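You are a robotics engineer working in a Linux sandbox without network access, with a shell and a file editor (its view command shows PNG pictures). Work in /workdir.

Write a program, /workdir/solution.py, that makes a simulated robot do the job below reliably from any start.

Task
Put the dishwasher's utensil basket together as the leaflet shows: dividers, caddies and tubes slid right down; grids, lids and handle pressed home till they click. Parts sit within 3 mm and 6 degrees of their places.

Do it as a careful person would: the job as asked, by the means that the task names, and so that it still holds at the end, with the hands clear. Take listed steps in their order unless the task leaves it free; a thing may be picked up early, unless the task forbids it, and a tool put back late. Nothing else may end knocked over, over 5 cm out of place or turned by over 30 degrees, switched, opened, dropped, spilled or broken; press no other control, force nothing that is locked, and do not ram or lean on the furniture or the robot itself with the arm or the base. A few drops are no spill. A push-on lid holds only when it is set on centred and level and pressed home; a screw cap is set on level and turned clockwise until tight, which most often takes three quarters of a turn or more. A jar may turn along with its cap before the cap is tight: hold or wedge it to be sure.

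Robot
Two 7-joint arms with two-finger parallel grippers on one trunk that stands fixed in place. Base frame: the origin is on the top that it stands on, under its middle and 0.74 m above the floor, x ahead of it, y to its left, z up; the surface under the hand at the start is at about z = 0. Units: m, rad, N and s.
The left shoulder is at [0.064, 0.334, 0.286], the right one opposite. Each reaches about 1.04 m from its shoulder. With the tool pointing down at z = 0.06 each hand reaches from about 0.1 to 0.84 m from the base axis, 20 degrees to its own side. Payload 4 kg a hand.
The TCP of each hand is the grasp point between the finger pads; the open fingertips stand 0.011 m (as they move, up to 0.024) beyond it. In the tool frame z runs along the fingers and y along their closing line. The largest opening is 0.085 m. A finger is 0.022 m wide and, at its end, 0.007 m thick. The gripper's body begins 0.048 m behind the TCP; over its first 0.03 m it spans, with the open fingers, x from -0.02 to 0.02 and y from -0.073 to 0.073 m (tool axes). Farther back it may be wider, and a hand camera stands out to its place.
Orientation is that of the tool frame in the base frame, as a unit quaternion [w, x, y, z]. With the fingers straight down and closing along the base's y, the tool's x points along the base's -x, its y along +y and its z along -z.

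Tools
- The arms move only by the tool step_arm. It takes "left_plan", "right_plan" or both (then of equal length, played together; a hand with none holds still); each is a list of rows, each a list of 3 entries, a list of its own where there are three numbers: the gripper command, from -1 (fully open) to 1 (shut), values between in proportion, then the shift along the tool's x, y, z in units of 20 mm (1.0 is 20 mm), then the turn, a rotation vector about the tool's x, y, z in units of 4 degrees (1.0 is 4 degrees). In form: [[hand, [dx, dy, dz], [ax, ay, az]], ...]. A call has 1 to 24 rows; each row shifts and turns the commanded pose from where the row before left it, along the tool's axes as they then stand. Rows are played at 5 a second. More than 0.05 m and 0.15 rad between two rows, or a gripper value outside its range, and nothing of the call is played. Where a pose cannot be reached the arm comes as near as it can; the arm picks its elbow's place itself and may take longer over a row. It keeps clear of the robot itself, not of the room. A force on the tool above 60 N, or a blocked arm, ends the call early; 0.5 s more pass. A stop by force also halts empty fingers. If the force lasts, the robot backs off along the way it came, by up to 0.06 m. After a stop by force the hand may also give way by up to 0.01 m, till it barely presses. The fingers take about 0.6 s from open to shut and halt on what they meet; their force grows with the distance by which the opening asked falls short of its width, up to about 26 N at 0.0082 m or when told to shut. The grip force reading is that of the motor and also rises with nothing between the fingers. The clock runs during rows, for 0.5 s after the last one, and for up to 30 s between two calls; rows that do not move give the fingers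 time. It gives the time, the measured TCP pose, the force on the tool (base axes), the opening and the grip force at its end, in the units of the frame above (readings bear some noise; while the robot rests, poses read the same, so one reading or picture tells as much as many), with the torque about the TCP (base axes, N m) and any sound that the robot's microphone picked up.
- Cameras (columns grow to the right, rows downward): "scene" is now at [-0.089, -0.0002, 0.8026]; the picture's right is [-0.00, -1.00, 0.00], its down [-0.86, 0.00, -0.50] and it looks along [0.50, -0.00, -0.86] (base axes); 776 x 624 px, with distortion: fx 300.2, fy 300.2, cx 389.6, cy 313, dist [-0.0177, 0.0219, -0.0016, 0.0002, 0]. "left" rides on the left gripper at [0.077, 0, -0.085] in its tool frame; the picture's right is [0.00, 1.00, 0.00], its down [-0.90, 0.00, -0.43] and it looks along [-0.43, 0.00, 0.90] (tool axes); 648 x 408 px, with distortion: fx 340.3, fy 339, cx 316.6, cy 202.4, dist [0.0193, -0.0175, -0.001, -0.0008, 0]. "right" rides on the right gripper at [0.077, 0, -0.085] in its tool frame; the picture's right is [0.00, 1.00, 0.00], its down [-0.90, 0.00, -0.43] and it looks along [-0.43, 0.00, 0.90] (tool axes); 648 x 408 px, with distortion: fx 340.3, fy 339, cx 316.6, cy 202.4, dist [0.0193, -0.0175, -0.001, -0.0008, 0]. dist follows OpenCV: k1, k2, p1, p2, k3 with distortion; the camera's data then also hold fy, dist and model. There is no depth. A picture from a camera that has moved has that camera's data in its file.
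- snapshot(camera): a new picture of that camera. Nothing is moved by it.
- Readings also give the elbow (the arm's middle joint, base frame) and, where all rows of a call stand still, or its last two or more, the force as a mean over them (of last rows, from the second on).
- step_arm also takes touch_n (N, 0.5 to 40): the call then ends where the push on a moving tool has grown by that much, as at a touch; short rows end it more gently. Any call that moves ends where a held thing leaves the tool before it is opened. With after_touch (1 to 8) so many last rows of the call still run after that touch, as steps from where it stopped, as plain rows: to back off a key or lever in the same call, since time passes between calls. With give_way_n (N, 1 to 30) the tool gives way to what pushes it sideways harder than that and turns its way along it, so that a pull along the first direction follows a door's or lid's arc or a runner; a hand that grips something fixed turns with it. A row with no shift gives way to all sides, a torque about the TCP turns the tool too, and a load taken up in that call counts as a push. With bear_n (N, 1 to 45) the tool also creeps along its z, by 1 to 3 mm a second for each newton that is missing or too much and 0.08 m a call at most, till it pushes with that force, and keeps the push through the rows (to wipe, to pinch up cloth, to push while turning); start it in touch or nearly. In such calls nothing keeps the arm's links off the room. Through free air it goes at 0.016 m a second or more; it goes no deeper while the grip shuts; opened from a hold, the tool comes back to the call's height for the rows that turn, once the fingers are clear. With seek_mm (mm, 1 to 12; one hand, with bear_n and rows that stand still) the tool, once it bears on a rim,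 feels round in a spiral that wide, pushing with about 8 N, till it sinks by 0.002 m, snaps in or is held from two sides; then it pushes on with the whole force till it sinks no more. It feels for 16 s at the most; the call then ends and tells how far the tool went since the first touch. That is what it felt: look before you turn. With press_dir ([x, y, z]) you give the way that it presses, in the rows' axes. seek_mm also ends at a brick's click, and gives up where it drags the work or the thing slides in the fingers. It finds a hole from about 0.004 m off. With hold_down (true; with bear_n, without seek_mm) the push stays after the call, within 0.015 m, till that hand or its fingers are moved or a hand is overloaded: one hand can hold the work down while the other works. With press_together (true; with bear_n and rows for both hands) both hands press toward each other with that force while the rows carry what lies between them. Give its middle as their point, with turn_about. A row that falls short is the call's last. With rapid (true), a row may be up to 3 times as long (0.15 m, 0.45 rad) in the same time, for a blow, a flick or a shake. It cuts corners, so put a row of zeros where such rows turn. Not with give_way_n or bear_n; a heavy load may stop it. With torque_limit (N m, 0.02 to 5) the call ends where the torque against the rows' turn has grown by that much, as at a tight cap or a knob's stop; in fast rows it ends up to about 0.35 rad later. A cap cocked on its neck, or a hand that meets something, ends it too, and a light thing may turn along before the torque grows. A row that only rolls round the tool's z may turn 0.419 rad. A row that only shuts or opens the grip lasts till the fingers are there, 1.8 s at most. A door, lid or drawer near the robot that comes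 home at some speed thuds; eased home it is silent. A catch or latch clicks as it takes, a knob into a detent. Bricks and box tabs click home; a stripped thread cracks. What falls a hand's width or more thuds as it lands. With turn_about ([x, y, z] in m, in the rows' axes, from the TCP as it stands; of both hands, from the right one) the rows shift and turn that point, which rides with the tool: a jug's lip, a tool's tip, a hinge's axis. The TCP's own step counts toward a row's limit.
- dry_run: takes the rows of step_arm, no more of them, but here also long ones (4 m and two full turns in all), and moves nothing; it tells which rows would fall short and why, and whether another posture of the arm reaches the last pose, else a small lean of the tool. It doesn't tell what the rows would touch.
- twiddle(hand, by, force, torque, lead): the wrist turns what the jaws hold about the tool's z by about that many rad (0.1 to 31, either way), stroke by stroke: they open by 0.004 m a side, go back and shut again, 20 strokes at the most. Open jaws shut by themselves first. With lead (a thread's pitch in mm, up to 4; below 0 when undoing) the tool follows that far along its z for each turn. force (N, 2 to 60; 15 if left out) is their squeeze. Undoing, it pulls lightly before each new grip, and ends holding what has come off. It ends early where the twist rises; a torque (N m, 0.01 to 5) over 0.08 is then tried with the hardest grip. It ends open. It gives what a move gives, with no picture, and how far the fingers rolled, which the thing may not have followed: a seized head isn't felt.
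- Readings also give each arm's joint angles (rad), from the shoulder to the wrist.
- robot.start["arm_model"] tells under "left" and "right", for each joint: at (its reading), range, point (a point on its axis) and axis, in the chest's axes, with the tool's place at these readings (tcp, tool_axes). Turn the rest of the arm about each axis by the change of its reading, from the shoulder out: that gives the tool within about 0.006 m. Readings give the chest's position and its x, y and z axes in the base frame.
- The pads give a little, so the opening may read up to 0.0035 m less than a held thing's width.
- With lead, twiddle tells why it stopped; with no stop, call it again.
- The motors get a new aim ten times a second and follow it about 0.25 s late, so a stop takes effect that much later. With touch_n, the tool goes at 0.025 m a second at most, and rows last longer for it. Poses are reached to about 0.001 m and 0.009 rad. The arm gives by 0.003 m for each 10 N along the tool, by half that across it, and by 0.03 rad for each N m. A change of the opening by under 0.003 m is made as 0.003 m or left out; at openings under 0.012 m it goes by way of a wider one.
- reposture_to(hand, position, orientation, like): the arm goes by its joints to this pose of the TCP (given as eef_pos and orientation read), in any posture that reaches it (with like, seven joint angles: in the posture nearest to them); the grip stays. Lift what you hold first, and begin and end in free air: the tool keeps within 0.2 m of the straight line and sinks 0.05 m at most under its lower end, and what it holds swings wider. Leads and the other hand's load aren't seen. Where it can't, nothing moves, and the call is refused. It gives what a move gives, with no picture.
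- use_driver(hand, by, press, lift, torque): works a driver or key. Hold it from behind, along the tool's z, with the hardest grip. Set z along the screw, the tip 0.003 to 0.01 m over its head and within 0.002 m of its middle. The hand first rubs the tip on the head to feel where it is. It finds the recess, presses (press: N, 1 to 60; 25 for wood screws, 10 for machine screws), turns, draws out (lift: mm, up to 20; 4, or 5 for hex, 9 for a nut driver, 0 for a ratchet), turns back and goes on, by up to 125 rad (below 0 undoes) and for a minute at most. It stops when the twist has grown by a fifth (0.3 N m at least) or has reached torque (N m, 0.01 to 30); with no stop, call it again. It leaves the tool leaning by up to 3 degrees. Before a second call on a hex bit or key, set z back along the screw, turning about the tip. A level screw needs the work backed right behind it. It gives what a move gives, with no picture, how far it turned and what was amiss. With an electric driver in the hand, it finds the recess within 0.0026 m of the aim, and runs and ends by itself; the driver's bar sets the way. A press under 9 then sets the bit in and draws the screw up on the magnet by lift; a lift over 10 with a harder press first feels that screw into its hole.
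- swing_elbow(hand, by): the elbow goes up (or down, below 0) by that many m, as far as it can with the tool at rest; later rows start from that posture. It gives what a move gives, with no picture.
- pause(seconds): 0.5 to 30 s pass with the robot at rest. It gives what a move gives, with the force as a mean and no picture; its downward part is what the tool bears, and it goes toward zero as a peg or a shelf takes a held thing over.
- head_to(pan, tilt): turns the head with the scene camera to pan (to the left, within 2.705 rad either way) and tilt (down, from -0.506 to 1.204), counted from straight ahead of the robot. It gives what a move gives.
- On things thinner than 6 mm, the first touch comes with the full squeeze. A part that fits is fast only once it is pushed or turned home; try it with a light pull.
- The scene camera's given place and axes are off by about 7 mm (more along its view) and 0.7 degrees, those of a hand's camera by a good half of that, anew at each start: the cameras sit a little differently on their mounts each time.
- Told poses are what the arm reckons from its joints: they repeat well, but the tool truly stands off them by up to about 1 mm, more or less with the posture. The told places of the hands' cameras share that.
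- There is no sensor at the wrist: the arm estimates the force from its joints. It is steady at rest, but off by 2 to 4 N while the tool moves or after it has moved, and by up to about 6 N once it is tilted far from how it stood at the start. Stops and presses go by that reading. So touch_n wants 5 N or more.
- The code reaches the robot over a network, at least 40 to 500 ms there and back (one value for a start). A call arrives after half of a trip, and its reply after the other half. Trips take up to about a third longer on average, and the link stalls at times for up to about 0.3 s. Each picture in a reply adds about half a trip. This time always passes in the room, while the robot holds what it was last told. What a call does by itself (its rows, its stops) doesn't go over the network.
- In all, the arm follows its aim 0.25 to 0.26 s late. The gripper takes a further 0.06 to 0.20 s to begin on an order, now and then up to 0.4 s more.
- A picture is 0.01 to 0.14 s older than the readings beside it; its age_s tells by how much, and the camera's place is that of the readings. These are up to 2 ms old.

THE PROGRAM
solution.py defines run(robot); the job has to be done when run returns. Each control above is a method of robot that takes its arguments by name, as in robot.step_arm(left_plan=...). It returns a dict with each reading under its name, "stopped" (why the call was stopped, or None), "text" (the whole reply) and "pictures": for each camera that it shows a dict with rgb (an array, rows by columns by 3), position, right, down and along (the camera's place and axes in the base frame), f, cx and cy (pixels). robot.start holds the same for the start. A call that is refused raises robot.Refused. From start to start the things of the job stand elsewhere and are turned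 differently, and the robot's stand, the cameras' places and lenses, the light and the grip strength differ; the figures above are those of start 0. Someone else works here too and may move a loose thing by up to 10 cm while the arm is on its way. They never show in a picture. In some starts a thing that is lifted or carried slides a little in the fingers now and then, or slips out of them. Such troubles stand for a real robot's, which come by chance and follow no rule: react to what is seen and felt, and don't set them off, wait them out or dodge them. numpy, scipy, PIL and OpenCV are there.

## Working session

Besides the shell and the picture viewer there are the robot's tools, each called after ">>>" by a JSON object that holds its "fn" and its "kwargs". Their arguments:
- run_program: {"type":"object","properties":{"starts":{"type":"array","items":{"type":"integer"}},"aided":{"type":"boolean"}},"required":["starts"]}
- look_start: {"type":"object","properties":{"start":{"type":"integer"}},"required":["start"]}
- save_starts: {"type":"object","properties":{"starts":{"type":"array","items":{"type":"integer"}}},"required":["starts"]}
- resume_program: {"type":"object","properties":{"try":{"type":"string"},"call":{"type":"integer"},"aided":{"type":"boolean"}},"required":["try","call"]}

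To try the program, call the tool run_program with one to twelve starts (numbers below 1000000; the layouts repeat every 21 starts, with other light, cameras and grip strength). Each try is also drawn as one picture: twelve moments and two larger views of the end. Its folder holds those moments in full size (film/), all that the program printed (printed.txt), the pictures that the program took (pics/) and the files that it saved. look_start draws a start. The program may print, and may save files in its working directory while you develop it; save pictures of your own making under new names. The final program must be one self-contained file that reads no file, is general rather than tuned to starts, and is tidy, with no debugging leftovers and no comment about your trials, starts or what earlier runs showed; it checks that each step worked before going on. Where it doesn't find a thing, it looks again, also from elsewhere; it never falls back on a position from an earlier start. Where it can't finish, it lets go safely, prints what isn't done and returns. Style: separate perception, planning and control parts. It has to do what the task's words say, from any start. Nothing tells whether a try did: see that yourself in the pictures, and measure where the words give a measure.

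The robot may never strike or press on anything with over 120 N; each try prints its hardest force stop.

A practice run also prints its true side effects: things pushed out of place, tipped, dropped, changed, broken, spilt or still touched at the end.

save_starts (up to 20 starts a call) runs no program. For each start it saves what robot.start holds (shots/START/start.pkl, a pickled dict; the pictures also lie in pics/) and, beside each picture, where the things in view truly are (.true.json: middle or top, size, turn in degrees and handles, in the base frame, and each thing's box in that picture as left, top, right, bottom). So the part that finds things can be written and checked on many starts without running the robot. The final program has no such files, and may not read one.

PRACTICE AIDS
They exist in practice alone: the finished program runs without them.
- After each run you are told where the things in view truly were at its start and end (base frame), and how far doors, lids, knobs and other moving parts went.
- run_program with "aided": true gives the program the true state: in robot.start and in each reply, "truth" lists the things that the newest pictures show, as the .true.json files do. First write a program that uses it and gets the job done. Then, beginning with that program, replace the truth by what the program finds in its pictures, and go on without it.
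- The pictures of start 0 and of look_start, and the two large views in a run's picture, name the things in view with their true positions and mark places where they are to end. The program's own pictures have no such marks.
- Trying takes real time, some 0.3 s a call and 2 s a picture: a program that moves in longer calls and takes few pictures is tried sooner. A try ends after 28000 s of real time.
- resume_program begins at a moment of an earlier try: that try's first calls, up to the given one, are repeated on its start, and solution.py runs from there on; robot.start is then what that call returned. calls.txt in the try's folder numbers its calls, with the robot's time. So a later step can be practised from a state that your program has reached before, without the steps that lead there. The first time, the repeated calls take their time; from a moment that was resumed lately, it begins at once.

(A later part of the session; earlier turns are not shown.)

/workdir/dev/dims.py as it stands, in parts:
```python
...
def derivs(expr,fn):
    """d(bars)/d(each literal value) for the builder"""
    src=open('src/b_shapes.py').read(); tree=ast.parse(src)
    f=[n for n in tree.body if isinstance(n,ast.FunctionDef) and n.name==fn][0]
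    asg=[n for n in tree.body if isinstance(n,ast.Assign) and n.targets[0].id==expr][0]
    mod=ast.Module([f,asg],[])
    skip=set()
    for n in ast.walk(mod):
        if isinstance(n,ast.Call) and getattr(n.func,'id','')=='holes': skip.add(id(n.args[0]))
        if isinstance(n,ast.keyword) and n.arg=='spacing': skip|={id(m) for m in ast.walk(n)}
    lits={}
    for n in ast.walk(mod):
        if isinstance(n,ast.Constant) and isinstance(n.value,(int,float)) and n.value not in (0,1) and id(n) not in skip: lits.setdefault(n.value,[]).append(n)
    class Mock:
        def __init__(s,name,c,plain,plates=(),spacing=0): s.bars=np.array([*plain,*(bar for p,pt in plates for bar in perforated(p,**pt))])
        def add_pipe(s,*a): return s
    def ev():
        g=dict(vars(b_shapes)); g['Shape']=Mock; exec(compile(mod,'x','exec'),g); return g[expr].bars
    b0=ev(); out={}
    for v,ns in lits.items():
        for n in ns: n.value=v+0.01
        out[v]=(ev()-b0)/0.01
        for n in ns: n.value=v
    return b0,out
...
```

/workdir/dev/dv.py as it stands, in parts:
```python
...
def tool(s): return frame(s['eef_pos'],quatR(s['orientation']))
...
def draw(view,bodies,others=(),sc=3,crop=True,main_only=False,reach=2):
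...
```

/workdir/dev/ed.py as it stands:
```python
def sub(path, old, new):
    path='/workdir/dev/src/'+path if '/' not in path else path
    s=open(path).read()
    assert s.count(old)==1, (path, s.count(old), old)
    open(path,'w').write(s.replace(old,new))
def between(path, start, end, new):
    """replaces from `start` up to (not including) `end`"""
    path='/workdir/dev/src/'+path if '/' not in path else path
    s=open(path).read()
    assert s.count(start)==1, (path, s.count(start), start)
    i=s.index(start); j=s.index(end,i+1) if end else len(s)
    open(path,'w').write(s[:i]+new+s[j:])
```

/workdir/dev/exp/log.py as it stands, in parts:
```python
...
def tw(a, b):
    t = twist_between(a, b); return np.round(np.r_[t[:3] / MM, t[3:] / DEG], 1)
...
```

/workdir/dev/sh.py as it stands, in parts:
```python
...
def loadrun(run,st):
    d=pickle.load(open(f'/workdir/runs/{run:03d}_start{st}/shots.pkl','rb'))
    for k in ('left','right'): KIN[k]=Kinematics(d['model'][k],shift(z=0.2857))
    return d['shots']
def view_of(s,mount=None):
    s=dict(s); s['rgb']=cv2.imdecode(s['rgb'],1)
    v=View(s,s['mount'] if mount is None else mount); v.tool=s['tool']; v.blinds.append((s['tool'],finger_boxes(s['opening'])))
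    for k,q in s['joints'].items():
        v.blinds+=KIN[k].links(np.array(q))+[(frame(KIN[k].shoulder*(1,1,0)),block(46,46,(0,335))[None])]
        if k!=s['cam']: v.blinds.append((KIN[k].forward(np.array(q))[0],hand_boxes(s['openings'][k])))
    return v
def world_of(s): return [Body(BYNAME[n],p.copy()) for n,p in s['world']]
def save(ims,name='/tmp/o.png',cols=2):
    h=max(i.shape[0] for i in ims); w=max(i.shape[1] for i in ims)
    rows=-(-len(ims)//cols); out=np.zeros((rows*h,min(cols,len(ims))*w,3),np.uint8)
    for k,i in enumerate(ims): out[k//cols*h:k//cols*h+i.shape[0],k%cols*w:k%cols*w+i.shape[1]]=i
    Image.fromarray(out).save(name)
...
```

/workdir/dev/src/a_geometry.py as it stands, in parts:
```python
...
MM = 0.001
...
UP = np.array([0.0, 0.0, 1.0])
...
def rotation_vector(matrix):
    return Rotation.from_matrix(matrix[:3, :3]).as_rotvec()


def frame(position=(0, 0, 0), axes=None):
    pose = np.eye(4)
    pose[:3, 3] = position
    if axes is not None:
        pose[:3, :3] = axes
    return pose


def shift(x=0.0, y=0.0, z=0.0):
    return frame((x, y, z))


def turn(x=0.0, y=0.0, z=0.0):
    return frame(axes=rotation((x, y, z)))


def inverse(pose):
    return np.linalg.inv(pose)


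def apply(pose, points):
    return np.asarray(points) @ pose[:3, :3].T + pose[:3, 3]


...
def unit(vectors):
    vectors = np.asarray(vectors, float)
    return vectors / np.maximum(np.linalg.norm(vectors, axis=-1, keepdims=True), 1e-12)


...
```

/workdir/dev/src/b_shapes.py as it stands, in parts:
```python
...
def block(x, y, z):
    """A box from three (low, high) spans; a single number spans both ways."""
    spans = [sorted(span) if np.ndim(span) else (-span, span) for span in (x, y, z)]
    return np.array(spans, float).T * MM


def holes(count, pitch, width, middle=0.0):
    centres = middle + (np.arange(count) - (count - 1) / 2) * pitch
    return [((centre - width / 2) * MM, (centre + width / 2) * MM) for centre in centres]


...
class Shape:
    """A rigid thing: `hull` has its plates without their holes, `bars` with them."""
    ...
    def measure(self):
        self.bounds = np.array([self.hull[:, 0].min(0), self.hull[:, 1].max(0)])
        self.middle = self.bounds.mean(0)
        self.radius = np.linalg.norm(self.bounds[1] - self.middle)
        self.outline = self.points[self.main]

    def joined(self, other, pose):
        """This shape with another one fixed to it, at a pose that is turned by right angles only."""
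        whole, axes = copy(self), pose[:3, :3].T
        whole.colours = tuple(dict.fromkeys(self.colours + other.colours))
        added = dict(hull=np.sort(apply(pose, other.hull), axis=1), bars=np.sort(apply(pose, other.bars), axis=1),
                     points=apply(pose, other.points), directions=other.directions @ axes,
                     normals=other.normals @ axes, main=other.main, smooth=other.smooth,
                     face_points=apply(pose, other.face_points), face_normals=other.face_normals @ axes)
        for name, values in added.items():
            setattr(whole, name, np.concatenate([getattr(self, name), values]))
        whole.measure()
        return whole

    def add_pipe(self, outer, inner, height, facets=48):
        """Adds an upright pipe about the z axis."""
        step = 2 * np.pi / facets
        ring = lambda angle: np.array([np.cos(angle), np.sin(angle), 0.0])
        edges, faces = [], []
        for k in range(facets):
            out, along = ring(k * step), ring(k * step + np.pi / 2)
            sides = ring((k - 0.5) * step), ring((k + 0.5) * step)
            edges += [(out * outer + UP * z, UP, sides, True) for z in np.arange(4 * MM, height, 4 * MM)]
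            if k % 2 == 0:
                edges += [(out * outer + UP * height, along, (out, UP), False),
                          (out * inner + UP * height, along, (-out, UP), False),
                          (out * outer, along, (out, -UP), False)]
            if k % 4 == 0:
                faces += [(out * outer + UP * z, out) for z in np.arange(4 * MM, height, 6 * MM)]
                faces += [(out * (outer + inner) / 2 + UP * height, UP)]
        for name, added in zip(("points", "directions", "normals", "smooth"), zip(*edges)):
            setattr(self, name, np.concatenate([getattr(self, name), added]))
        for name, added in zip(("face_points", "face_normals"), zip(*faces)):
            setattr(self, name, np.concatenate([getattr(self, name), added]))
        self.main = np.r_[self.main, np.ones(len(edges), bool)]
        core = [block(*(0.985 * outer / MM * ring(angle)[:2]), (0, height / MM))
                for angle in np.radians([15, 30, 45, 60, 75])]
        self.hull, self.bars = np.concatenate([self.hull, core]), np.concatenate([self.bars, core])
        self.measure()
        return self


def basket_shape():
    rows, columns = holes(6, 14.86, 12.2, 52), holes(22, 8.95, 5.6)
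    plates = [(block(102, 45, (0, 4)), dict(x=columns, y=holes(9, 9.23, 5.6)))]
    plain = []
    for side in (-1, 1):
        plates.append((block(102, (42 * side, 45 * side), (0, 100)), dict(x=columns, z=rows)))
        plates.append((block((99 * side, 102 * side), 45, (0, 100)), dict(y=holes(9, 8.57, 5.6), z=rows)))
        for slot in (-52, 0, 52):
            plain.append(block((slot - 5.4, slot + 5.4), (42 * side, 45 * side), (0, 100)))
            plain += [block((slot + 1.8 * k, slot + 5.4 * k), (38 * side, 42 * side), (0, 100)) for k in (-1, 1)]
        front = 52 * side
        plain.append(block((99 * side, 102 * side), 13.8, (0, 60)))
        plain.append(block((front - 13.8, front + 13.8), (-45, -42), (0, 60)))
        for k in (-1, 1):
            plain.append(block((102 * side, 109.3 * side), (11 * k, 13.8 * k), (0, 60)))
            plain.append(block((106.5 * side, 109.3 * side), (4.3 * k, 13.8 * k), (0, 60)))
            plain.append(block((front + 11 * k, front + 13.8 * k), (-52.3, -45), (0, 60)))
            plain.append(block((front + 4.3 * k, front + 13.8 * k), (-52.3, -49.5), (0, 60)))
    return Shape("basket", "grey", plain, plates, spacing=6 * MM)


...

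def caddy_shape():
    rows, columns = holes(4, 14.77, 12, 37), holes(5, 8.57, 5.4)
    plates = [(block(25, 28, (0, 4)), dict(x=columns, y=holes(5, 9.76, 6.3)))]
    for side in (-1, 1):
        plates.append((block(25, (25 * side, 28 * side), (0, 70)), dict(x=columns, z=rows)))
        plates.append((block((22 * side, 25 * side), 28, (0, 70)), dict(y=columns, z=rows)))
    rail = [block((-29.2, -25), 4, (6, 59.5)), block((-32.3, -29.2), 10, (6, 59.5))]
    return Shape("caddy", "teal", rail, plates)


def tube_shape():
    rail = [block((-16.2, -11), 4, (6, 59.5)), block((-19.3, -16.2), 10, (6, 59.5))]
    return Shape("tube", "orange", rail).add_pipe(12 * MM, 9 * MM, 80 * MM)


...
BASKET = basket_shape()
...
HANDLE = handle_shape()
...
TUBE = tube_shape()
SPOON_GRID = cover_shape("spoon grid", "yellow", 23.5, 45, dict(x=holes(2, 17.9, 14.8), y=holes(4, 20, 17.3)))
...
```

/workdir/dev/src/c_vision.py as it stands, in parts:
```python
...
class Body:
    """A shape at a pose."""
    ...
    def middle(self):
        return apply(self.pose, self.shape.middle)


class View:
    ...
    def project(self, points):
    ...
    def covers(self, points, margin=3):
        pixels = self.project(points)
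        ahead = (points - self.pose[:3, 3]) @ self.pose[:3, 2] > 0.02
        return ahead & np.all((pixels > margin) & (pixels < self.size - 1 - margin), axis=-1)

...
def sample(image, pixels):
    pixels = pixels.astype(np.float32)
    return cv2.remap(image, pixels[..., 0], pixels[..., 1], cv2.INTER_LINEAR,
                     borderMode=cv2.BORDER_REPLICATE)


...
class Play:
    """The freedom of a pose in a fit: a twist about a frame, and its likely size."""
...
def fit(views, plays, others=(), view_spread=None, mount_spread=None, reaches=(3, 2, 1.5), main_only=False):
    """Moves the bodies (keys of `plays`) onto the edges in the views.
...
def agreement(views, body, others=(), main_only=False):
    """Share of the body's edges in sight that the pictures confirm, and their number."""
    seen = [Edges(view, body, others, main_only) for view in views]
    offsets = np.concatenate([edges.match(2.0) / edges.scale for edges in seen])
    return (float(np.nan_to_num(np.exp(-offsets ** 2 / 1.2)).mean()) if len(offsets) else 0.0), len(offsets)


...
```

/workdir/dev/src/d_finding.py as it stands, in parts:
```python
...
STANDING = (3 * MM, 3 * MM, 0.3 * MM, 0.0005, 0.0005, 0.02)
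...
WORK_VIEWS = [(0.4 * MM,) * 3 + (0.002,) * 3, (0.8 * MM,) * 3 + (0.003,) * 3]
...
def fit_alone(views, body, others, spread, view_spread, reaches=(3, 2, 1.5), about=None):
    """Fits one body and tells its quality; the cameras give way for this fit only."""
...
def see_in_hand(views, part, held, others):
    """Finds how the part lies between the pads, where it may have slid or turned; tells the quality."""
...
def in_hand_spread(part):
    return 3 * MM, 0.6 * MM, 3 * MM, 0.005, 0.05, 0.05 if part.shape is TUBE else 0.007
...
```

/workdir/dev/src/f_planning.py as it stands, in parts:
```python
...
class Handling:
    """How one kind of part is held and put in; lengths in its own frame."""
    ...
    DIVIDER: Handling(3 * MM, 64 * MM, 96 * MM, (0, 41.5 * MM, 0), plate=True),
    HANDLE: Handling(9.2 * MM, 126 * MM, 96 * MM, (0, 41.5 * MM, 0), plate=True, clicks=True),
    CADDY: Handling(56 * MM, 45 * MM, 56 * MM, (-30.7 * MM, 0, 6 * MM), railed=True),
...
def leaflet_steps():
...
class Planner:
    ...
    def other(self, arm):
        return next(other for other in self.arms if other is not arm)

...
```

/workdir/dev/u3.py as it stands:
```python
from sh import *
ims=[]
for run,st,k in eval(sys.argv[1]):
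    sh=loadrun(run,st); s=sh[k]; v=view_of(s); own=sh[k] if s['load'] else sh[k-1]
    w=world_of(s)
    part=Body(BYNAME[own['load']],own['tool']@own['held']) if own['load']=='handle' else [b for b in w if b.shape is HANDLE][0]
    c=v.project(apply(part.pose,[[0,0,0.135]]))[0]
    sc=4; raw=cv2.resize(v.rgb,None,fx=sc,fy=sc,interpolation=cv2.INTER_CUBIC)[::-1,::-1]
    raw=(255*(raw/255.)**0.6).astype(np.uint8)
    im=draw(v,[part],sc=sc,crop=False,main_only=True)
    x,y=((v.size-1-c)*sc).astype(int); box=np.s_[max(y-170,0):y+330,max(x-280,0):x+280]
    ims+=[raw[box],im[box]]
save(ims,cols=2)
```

View /tmp/o.png

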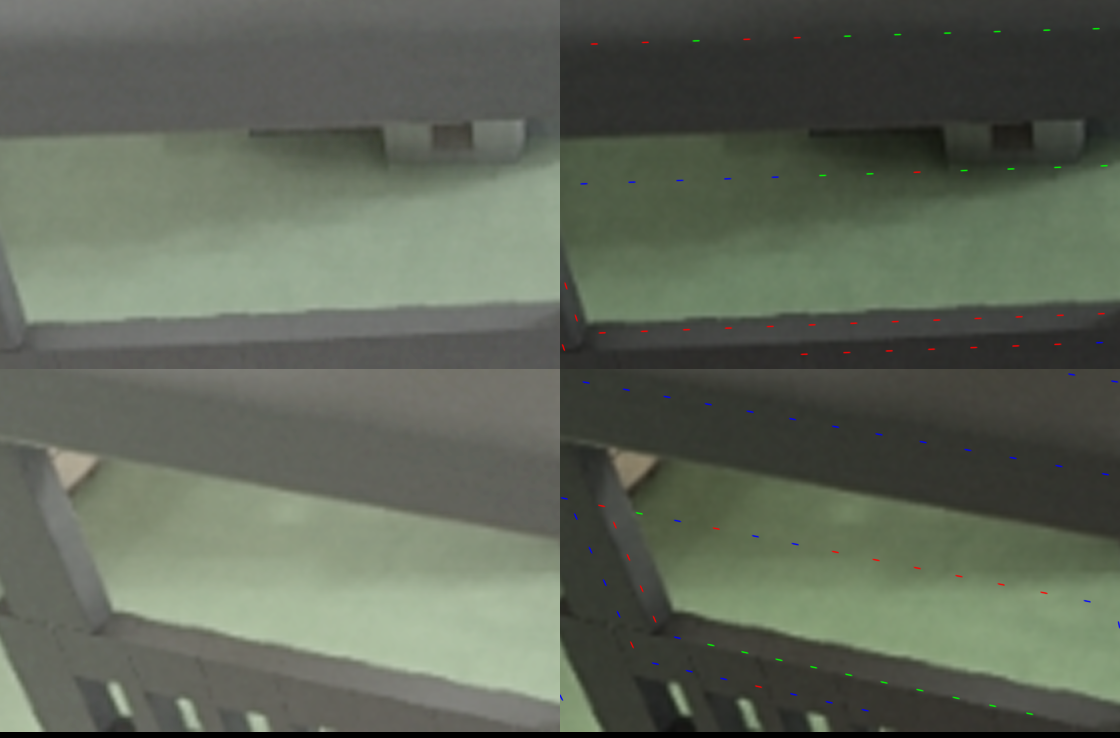

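```bash
cd /workdir/dev; cat > u5.py <<'E'
from sh import *
plate = block(1.5, 41.5, (0, 112.3)), dict(y=holes(8, 8.77, 5.9), z=holes(7, 13.4, 10.8, 59))
posts = [block(1.5, (28.3 * side, 38 * side), (112.3, 138)) for side in (-1, 1)]
P=Shape("handle","dark",posts,[plate]); keep=P.points[:,2]<0.137
for n in ('points','directions','normals','main','smooth'): setattr(P,n,getattr(P,n)[keep])
for run,st,k in [(14,5,142),(14,5,128),(14,8,97),(14,6,91),(14,3,119),(14,4,116),(14,3,110),(14,8,17),(13,1,18),(14,3,19)]:
    sh=loadrun(run,st); s=sh[k]; v=view_of(s); own=sh[k] if s['load'] else sh[k-1]
    pose=own['tool']@own['held'] if own['load']=='handle' else [b for b in world_of(s) if b.shape is HANDLE][0].pose
    b=Body(P,pose); m=fit_alone([v],b,[],(3*MM,)*3+(0.01,)*3,(1e-5,)*6,(5,4,3,2,1.5))
    e=apply(inverse(b.pose),v.pose[:3,3]); out=[]
    for sgn in (1,-1):
        hs=[]
        for y in (-24,-20,-16,16,20,24):
            c=np.array([0,y*MM,0.150]); d=unit((c-e)*(1,0,1)); n=np.array([-d[2],0,d[0]]); n*=np.sign(n[2])*sgn
            t=np.arange(2,13,0.1)*MM; pts=apply(b.pose,c+t[:,None]*n)
            if not v.covers(pts).all(): continue
            pr=sample(v.tones,v.project(pts)[None])[0]; g=np.linalg.norm(pr[6:]-pr[:-6],axis=1)
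            hs.append(t[3+g.argmax()]/MM)
        if hs: out.append((np.round(n[[0,2]],2).tolist(),np.round(np.median(hs),1),np.round(np.std(hs),1)))
    print(run,st,k,round(m,2),tw(pose,b.pose),[(a,float(b_),float(c)) for a,b_,c in out])
E
python3 u5.py
```

```text
14 5 142 0.8 [-0.22 -1.45  0.72 -0.16  0.12  0.07] [([-0.18, 0.98], 7.1, 0.2), ([0.18, -0.98], 8.3, 0.2)]
14 5 128 0.8 [-3.74 -1.26  1.76 -0.07  0.75 -0.08] [([-0.07, 1.0], 6.9, 0.1), ([0.07, -1.0], 8.1, 0.2)]
14 8 97 0.8 [-0.38 -0.28 -0.75  0.08  0.06 -0.16] [([-0.21, 0.98], 6.6, 0.4), ([0.21, -0.98], 7.7, 0.4)]
14 6 91 0.86 [ 4.   -0.08  0.9   0.06 -0.61 -0.04] [([-0.06, 1.0], 6.5, 0.3), ([0.06, -1.0], 7.9, 0.4)]
14 3 119 0.77 [ 2.14  1.5   1.01  0.24 -0.17 -0.07] [([-0.08, 1.0], 7.0, 0.1), ([0.08, -1.0], 8.4, 0.3)]
14 4 116 0.76 [-0.87 -0.18  1.18  0.17  0.08  0.24] [([0.7, 0.71], 7.1, 0.9), ([-0.7, -0.71], 7.5, 1.4)]
14 3 110 0.56 [-0.23 -1.39 -4.09  0.39  0.04  0.14] [([0.78, 0.62], 10.5, 0.8), ([-0.78, -0.62], 4.2, 0.3)]
14 8 17 0.68 [ 0.43 -1.35  0.26  0.04 -0.11  0.1 ] [([-0.73, 0.69], 4.6, 2.3), ([0.73, -0.69], 7.3, 0.3)]
13 1 18 0.6 [ 0.13  0.72  1.12  0.51 -0.01 -0.01] [([0.75, 0.66], 6.9, 1.7), ([-0.75, -0.66], 7.2, 0.2)]
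14 3 19 0.73 [-0.91 -1.85  1.36 -0.2   0.29  0.03] [([0.73, 0.68], 2.3, 2.3), ([-0.73, -0.68], 7.2, 0.2)]
```

```bash
cd /workdir/dev; cat > u6.py <<'E'
from sh import *
ims=[]
for run,st,k in eval(sys.argv[1]):
    sh=loadrun(run,st); s=sh[k]; v=view_of(s)
    w=world_of(sh[k+2]); part=[b for b in w if b.shape is TUBE and abs(np.linalg.norm((b.middle-w[0].middle)[:2])-0.083)<0.01][0]
    print(fit_alone([v],part,[w[0]],(2*MM,)*3+(0.02,)*3,(1e-5,)*6), agreement([v],part,[w[0]]))
    c=v.project(part.middle[None])[0]
    sc=4; raw=cv2.resize(v.rgb,None,fx=sc,fy=sc,interpolation=cv2.INTER_CUBIC)[::-1,::-1]
    im=draw(v,[part],[w[0]],sc=sc,crop=False)
    x,y=((v.size-1-c)*sc).astype(int); box=np.s_[max(y-250,0):y+180,max(x-200,0):x+200]
    ims+=[raw[box],im[box]]
save(ims,cols=2)
E
python3 u6.py "[(14,5,113),(14,5,114)]"
```

```text
0.00037737397 (0.6666544552824906, 55)
0.45622507 (0.6268586177463097, 108)
```

View /tmp/o.png

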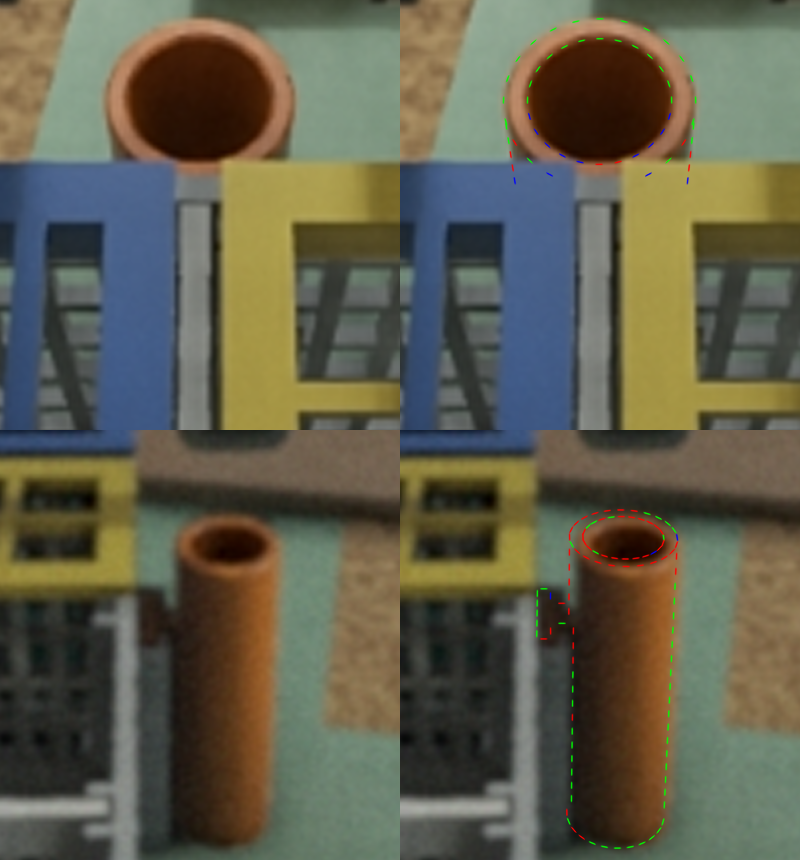

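```bash
cd /workdir/dev; cp -r src src_v2; cat > e1.py <<'E'
from ed import *
between('b_shapes.py','    def add_pipe(','def basket_shape','''    def add(self, **values):
        for name, added in values.items():
            setattr(self, name, np.concatenate([getattr(self, name), added]))

    def add_rod(self, pose, radius, length, flats=(0, 0), bore=None, facets=48):
        """Adds a rod along the pose's z axis: round, or with flats between round corners, or a pipe."""
        step = 2 * np.pi / facets
        ring = lambda angle: np.array([np.cos(angle), np.sin(angle), 0.0])
        edges, faces = [], []
        for k in range(facets):
            out, along = ring((k + 0.5) * step), ring((k + 0.5) * step + np.pi / 2)
            foot, sides = out * radius + np.sign(out) * (*flats, 0), (ring(k * step), ring((k + 1) * step))
            edges += [(foot + UP * z, UP, sides, True) for z in np.arange(4 * MM, length, 4 * MM)]
            if bore and k % 2 == 0:
                edges += [(foot + UP * length, along, (out, UP), False), (foot, along, (out, -UP), False),
                          (out * bore + UP * length, along, (-out, UP), False)]
            if k % 4 == 0:
                faces += [(foot + UP * z, out) for z in np.arange(4 * MM, length, 6 * MM)]
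        points, directions, normals, smooth = map(np.array, zip(*edges))
        face_points, face_normals = map(np.array, zip(*faces))
        core = [block(*(0.985 * radius * ring(angle)[:2] + flats) / MM, (0, length / MM))
                for angle in np.radians([15, 30, 45, 60, 75])]
        core, axes = np.sort(apply(pose, core), axis=1), pose[:3, :3].T
        self.add(hull=core, bars=core, points=apply(pose, points), directions=directions @ axes,
                 normals=normals @ axes, main=np.ones(len(edges), bool), smooth=smooth,
                 face_points=apply(pose, face_points), face_normals=face_normals @ axes)
        self.measure()
        return self


''')
between('b_shapes.py','        added = dict(hull=','        whole.measure()','''        whole.add(hull=np.sort(apply(pose, other.hull), axis=1), bars=np.sort(apply(pose, other.bars), axis=1),
                  points=apply(pose, other.points), directions=other.directions @ axes,
                  normals=other.normals @ axes, main=other.main, smooth=other.smooth,
                  face_points=apply(pose, other.face_points), face_normals=other.face_normals @ axes)
''')
between('b_shapes.py','    posts = [block(1.5','def caddy_shape','''    posts = [block(1.5, (28.3 * side, 38 * side), (112.3, 144)) for side in (-1, 1)]
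    bar = shift(0, -38 * MM, 149 * MM) @ turn(x=-np.pi / 2)
    return Shape("handle", "dark", posts, [plate]).add_rod(bar, 4 * MM, 76 * MM, flats=(1 * MM, 3 * MM))


''')
sub('b_shapes.py','.add_pipe(12 * MM, 9 * MM, 80 * MM)','.add_rod(np.eye(4), 12 * MM, 80 * MM, bore=9 * MM)')
sub('f_planning.py','Handling(9.2 * MM,','Handling(10 * MM,')
E
python3 e1.py; python3 u3.py "[(14,5,141),(14,5,142)]"
cat > u7.py <<'E'
from sh import *
def anchored(held,nominal):
    m=held@inverse(nominal); return frame(m[:3,3]*(1,0,1))@turn(y=rotation_vector(m)[1])@nominal
for run,st in ((14,5),(14,6),(14,8),(14,3),(13,1),(13,2)):
    sh=loadrun(run,st); ks=[k for k,s in enumerate(sh) if s['load']=='handle']
    nominal=sh[ks[0]]['held']; print('--',run,st)
    for k in ks[1:5]:
        views=[view_of(sh[k])]+([view_of(sh[k+1])] if sh[k+1]['cam']!=sh[k]['cam'] else [])
        w=world_of(sh[k]); part=[b for b in w if b.shape is HANDLE][0]
        bas=BASKET
        for sd in leaflet_steps()[:3]:
            for s in sd:
                if not (st==5 and s.shape is SPOON_GRID and s.pose[0,3]<0 ): bas=bas.joined(s.shape,s.pose)
        w[0].shape=bas
        m=see_in_hand(views,part,anchored(sh[k]['held'],nominal),w); tool=views[0].tool
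        part.pose=tool@anchored(inverse(tool)@part.pose,nominal)
        old=inverse(w[0].pose)@tool@sh[k]['held']
        seen=Body(bas,w[0].pose)
        fit(views, {part: Play(tool, in_hand_spread(part)), seen: Play(seen.pose, STANDING)}, w[1:], WORK_VIEWS[:len(views)], reaches=(3, 2, 1.5))
        print(k,len(views),round(m,2),'held',tw(nominal,inverse(tool)@part.pose),'old',tw(nominal,sh[k]['held'])[[1,3]],'in basket x old/new',np.round([old[0,3]/MM,(inverse(seen.pose)@part.pose)[0,3]/MM],1))
E
python3 u7.py
```

```text
-- 14 5
129 2 0.76 held [-4.08  0.47 -2.12 -0.13 -0.51 -0.  ] old [-1.44  0.72] in basket x old/new [-1.5  0.6]
131 2 0.76 held [-3.66  0.27 -1.6  -0.05 -0.68 -0.03] old [-1.76  0.83] in basket x old/new [-0.1  2. ]
133 2 0.76 held [-3.89  0.26 -1.52 -0.02 -0.76  0.05] old [-1.98  0.91] in basket x old/new [0.3 2.8]
135 2 0.76 held [-3.64 -0.01 -1.28  0.05 -0.74 -0.05] old [-1.42  0.7 ] in basket x old/new [0.2 1.6]
-- 14 6
92 2 0.84 held [ 3.22  0.5  -0.63  0.02  0.55 -0.02] old [-0.03 -0.05] in basket x old/new [-2.3 -1.4]
94 2 0.83 held [ 3.51  0.15 -0.67  0.17  0.66 -0.24] old [0.5  0.05] in basket x old/new [ 0.2 -0.2]
96 2 0.84 held [ 3.21  0.43 -0.42  0.06  0.59 -0.24] old [0.18 0.24] in basket x old/new [0.4 1.2]
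98 2 0.86 held [ 3.47  0.21 -0.56  0.16  0.61 -0.26] old [0.02 0.32] in basket x old/new [0.6 1.2]
-- 14 8
96 2 0.79 held [-0.88 -0.84 -0.5   0.16  0.57  0.01] old [-0.9   0.19] in basket x old/new [0.3 0.6]
98 2 0.8 held [-0.95 -1.11 -0.67  0.18  0.55  0.36] old [-0.75  0.05] in basket x old/new [ 0.6 -0.3]
100 2 0.8 held [-1.18 -0.75 -0.72  0.16  0.35 -0.07] old [-1.83  0.47] in basket x old/new [-0.   1.2]
102 2 0.81 held [-1.04 -0.64 -0.47  0.07  0.55  0.03] old [-1.84  0.5 ] in basket x old/new [0.2 1.1]
-- 14 3
120 2 0.76 held [ 2.1  -1.23 -1.4   0.25  0.35  0.17] old [-1.13  0.2 ] in basket x old/new [0.9 0.6]
122 2 0.78 held [ 1.93 -1.03 -1.41  0.18  0.29  0.2 ] old [-1.24  0.18] in basket x old/new [-0.4 -0.2]
-- 13 1
117 2 0.81 held [-1.85  0.15 -0.92  0.27 -0.44 -0.06] old [0.96 0.02] in basket x old/new [-2.2 -3.1]
119 2 0.82 held [-1.69  0.23 -0.75  0.24 -0.36 -0.12] old [0.33 0.32] in basket x old/new [-0.3 -0.2]
-- 13 2
109 2 0.81 held [ 3.45 -1.06  1.7   0.19  1.24  0.14] old [-0.38 -0.17] in basket x old/new [-1.   0.6]
111 2 0.85 held [ 3.45 -1.1   1.91  0.18  1.26  0.22] old [-1.53  0.29] in basket x old/new [-1.  -1.2]
113 2 0.85 held [ 3.63 -0.91  1.77  0.12  1.32  0.25] old [-1.78  0.32] in basket x old/new [ 0.8 -0. ]
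115 2 0.86 held [ 3.54 -1.17  2.03  0.19  1.28  0.2 ] old [-2.    0.23] in basket x old/new [-0.3 -1.1]
```

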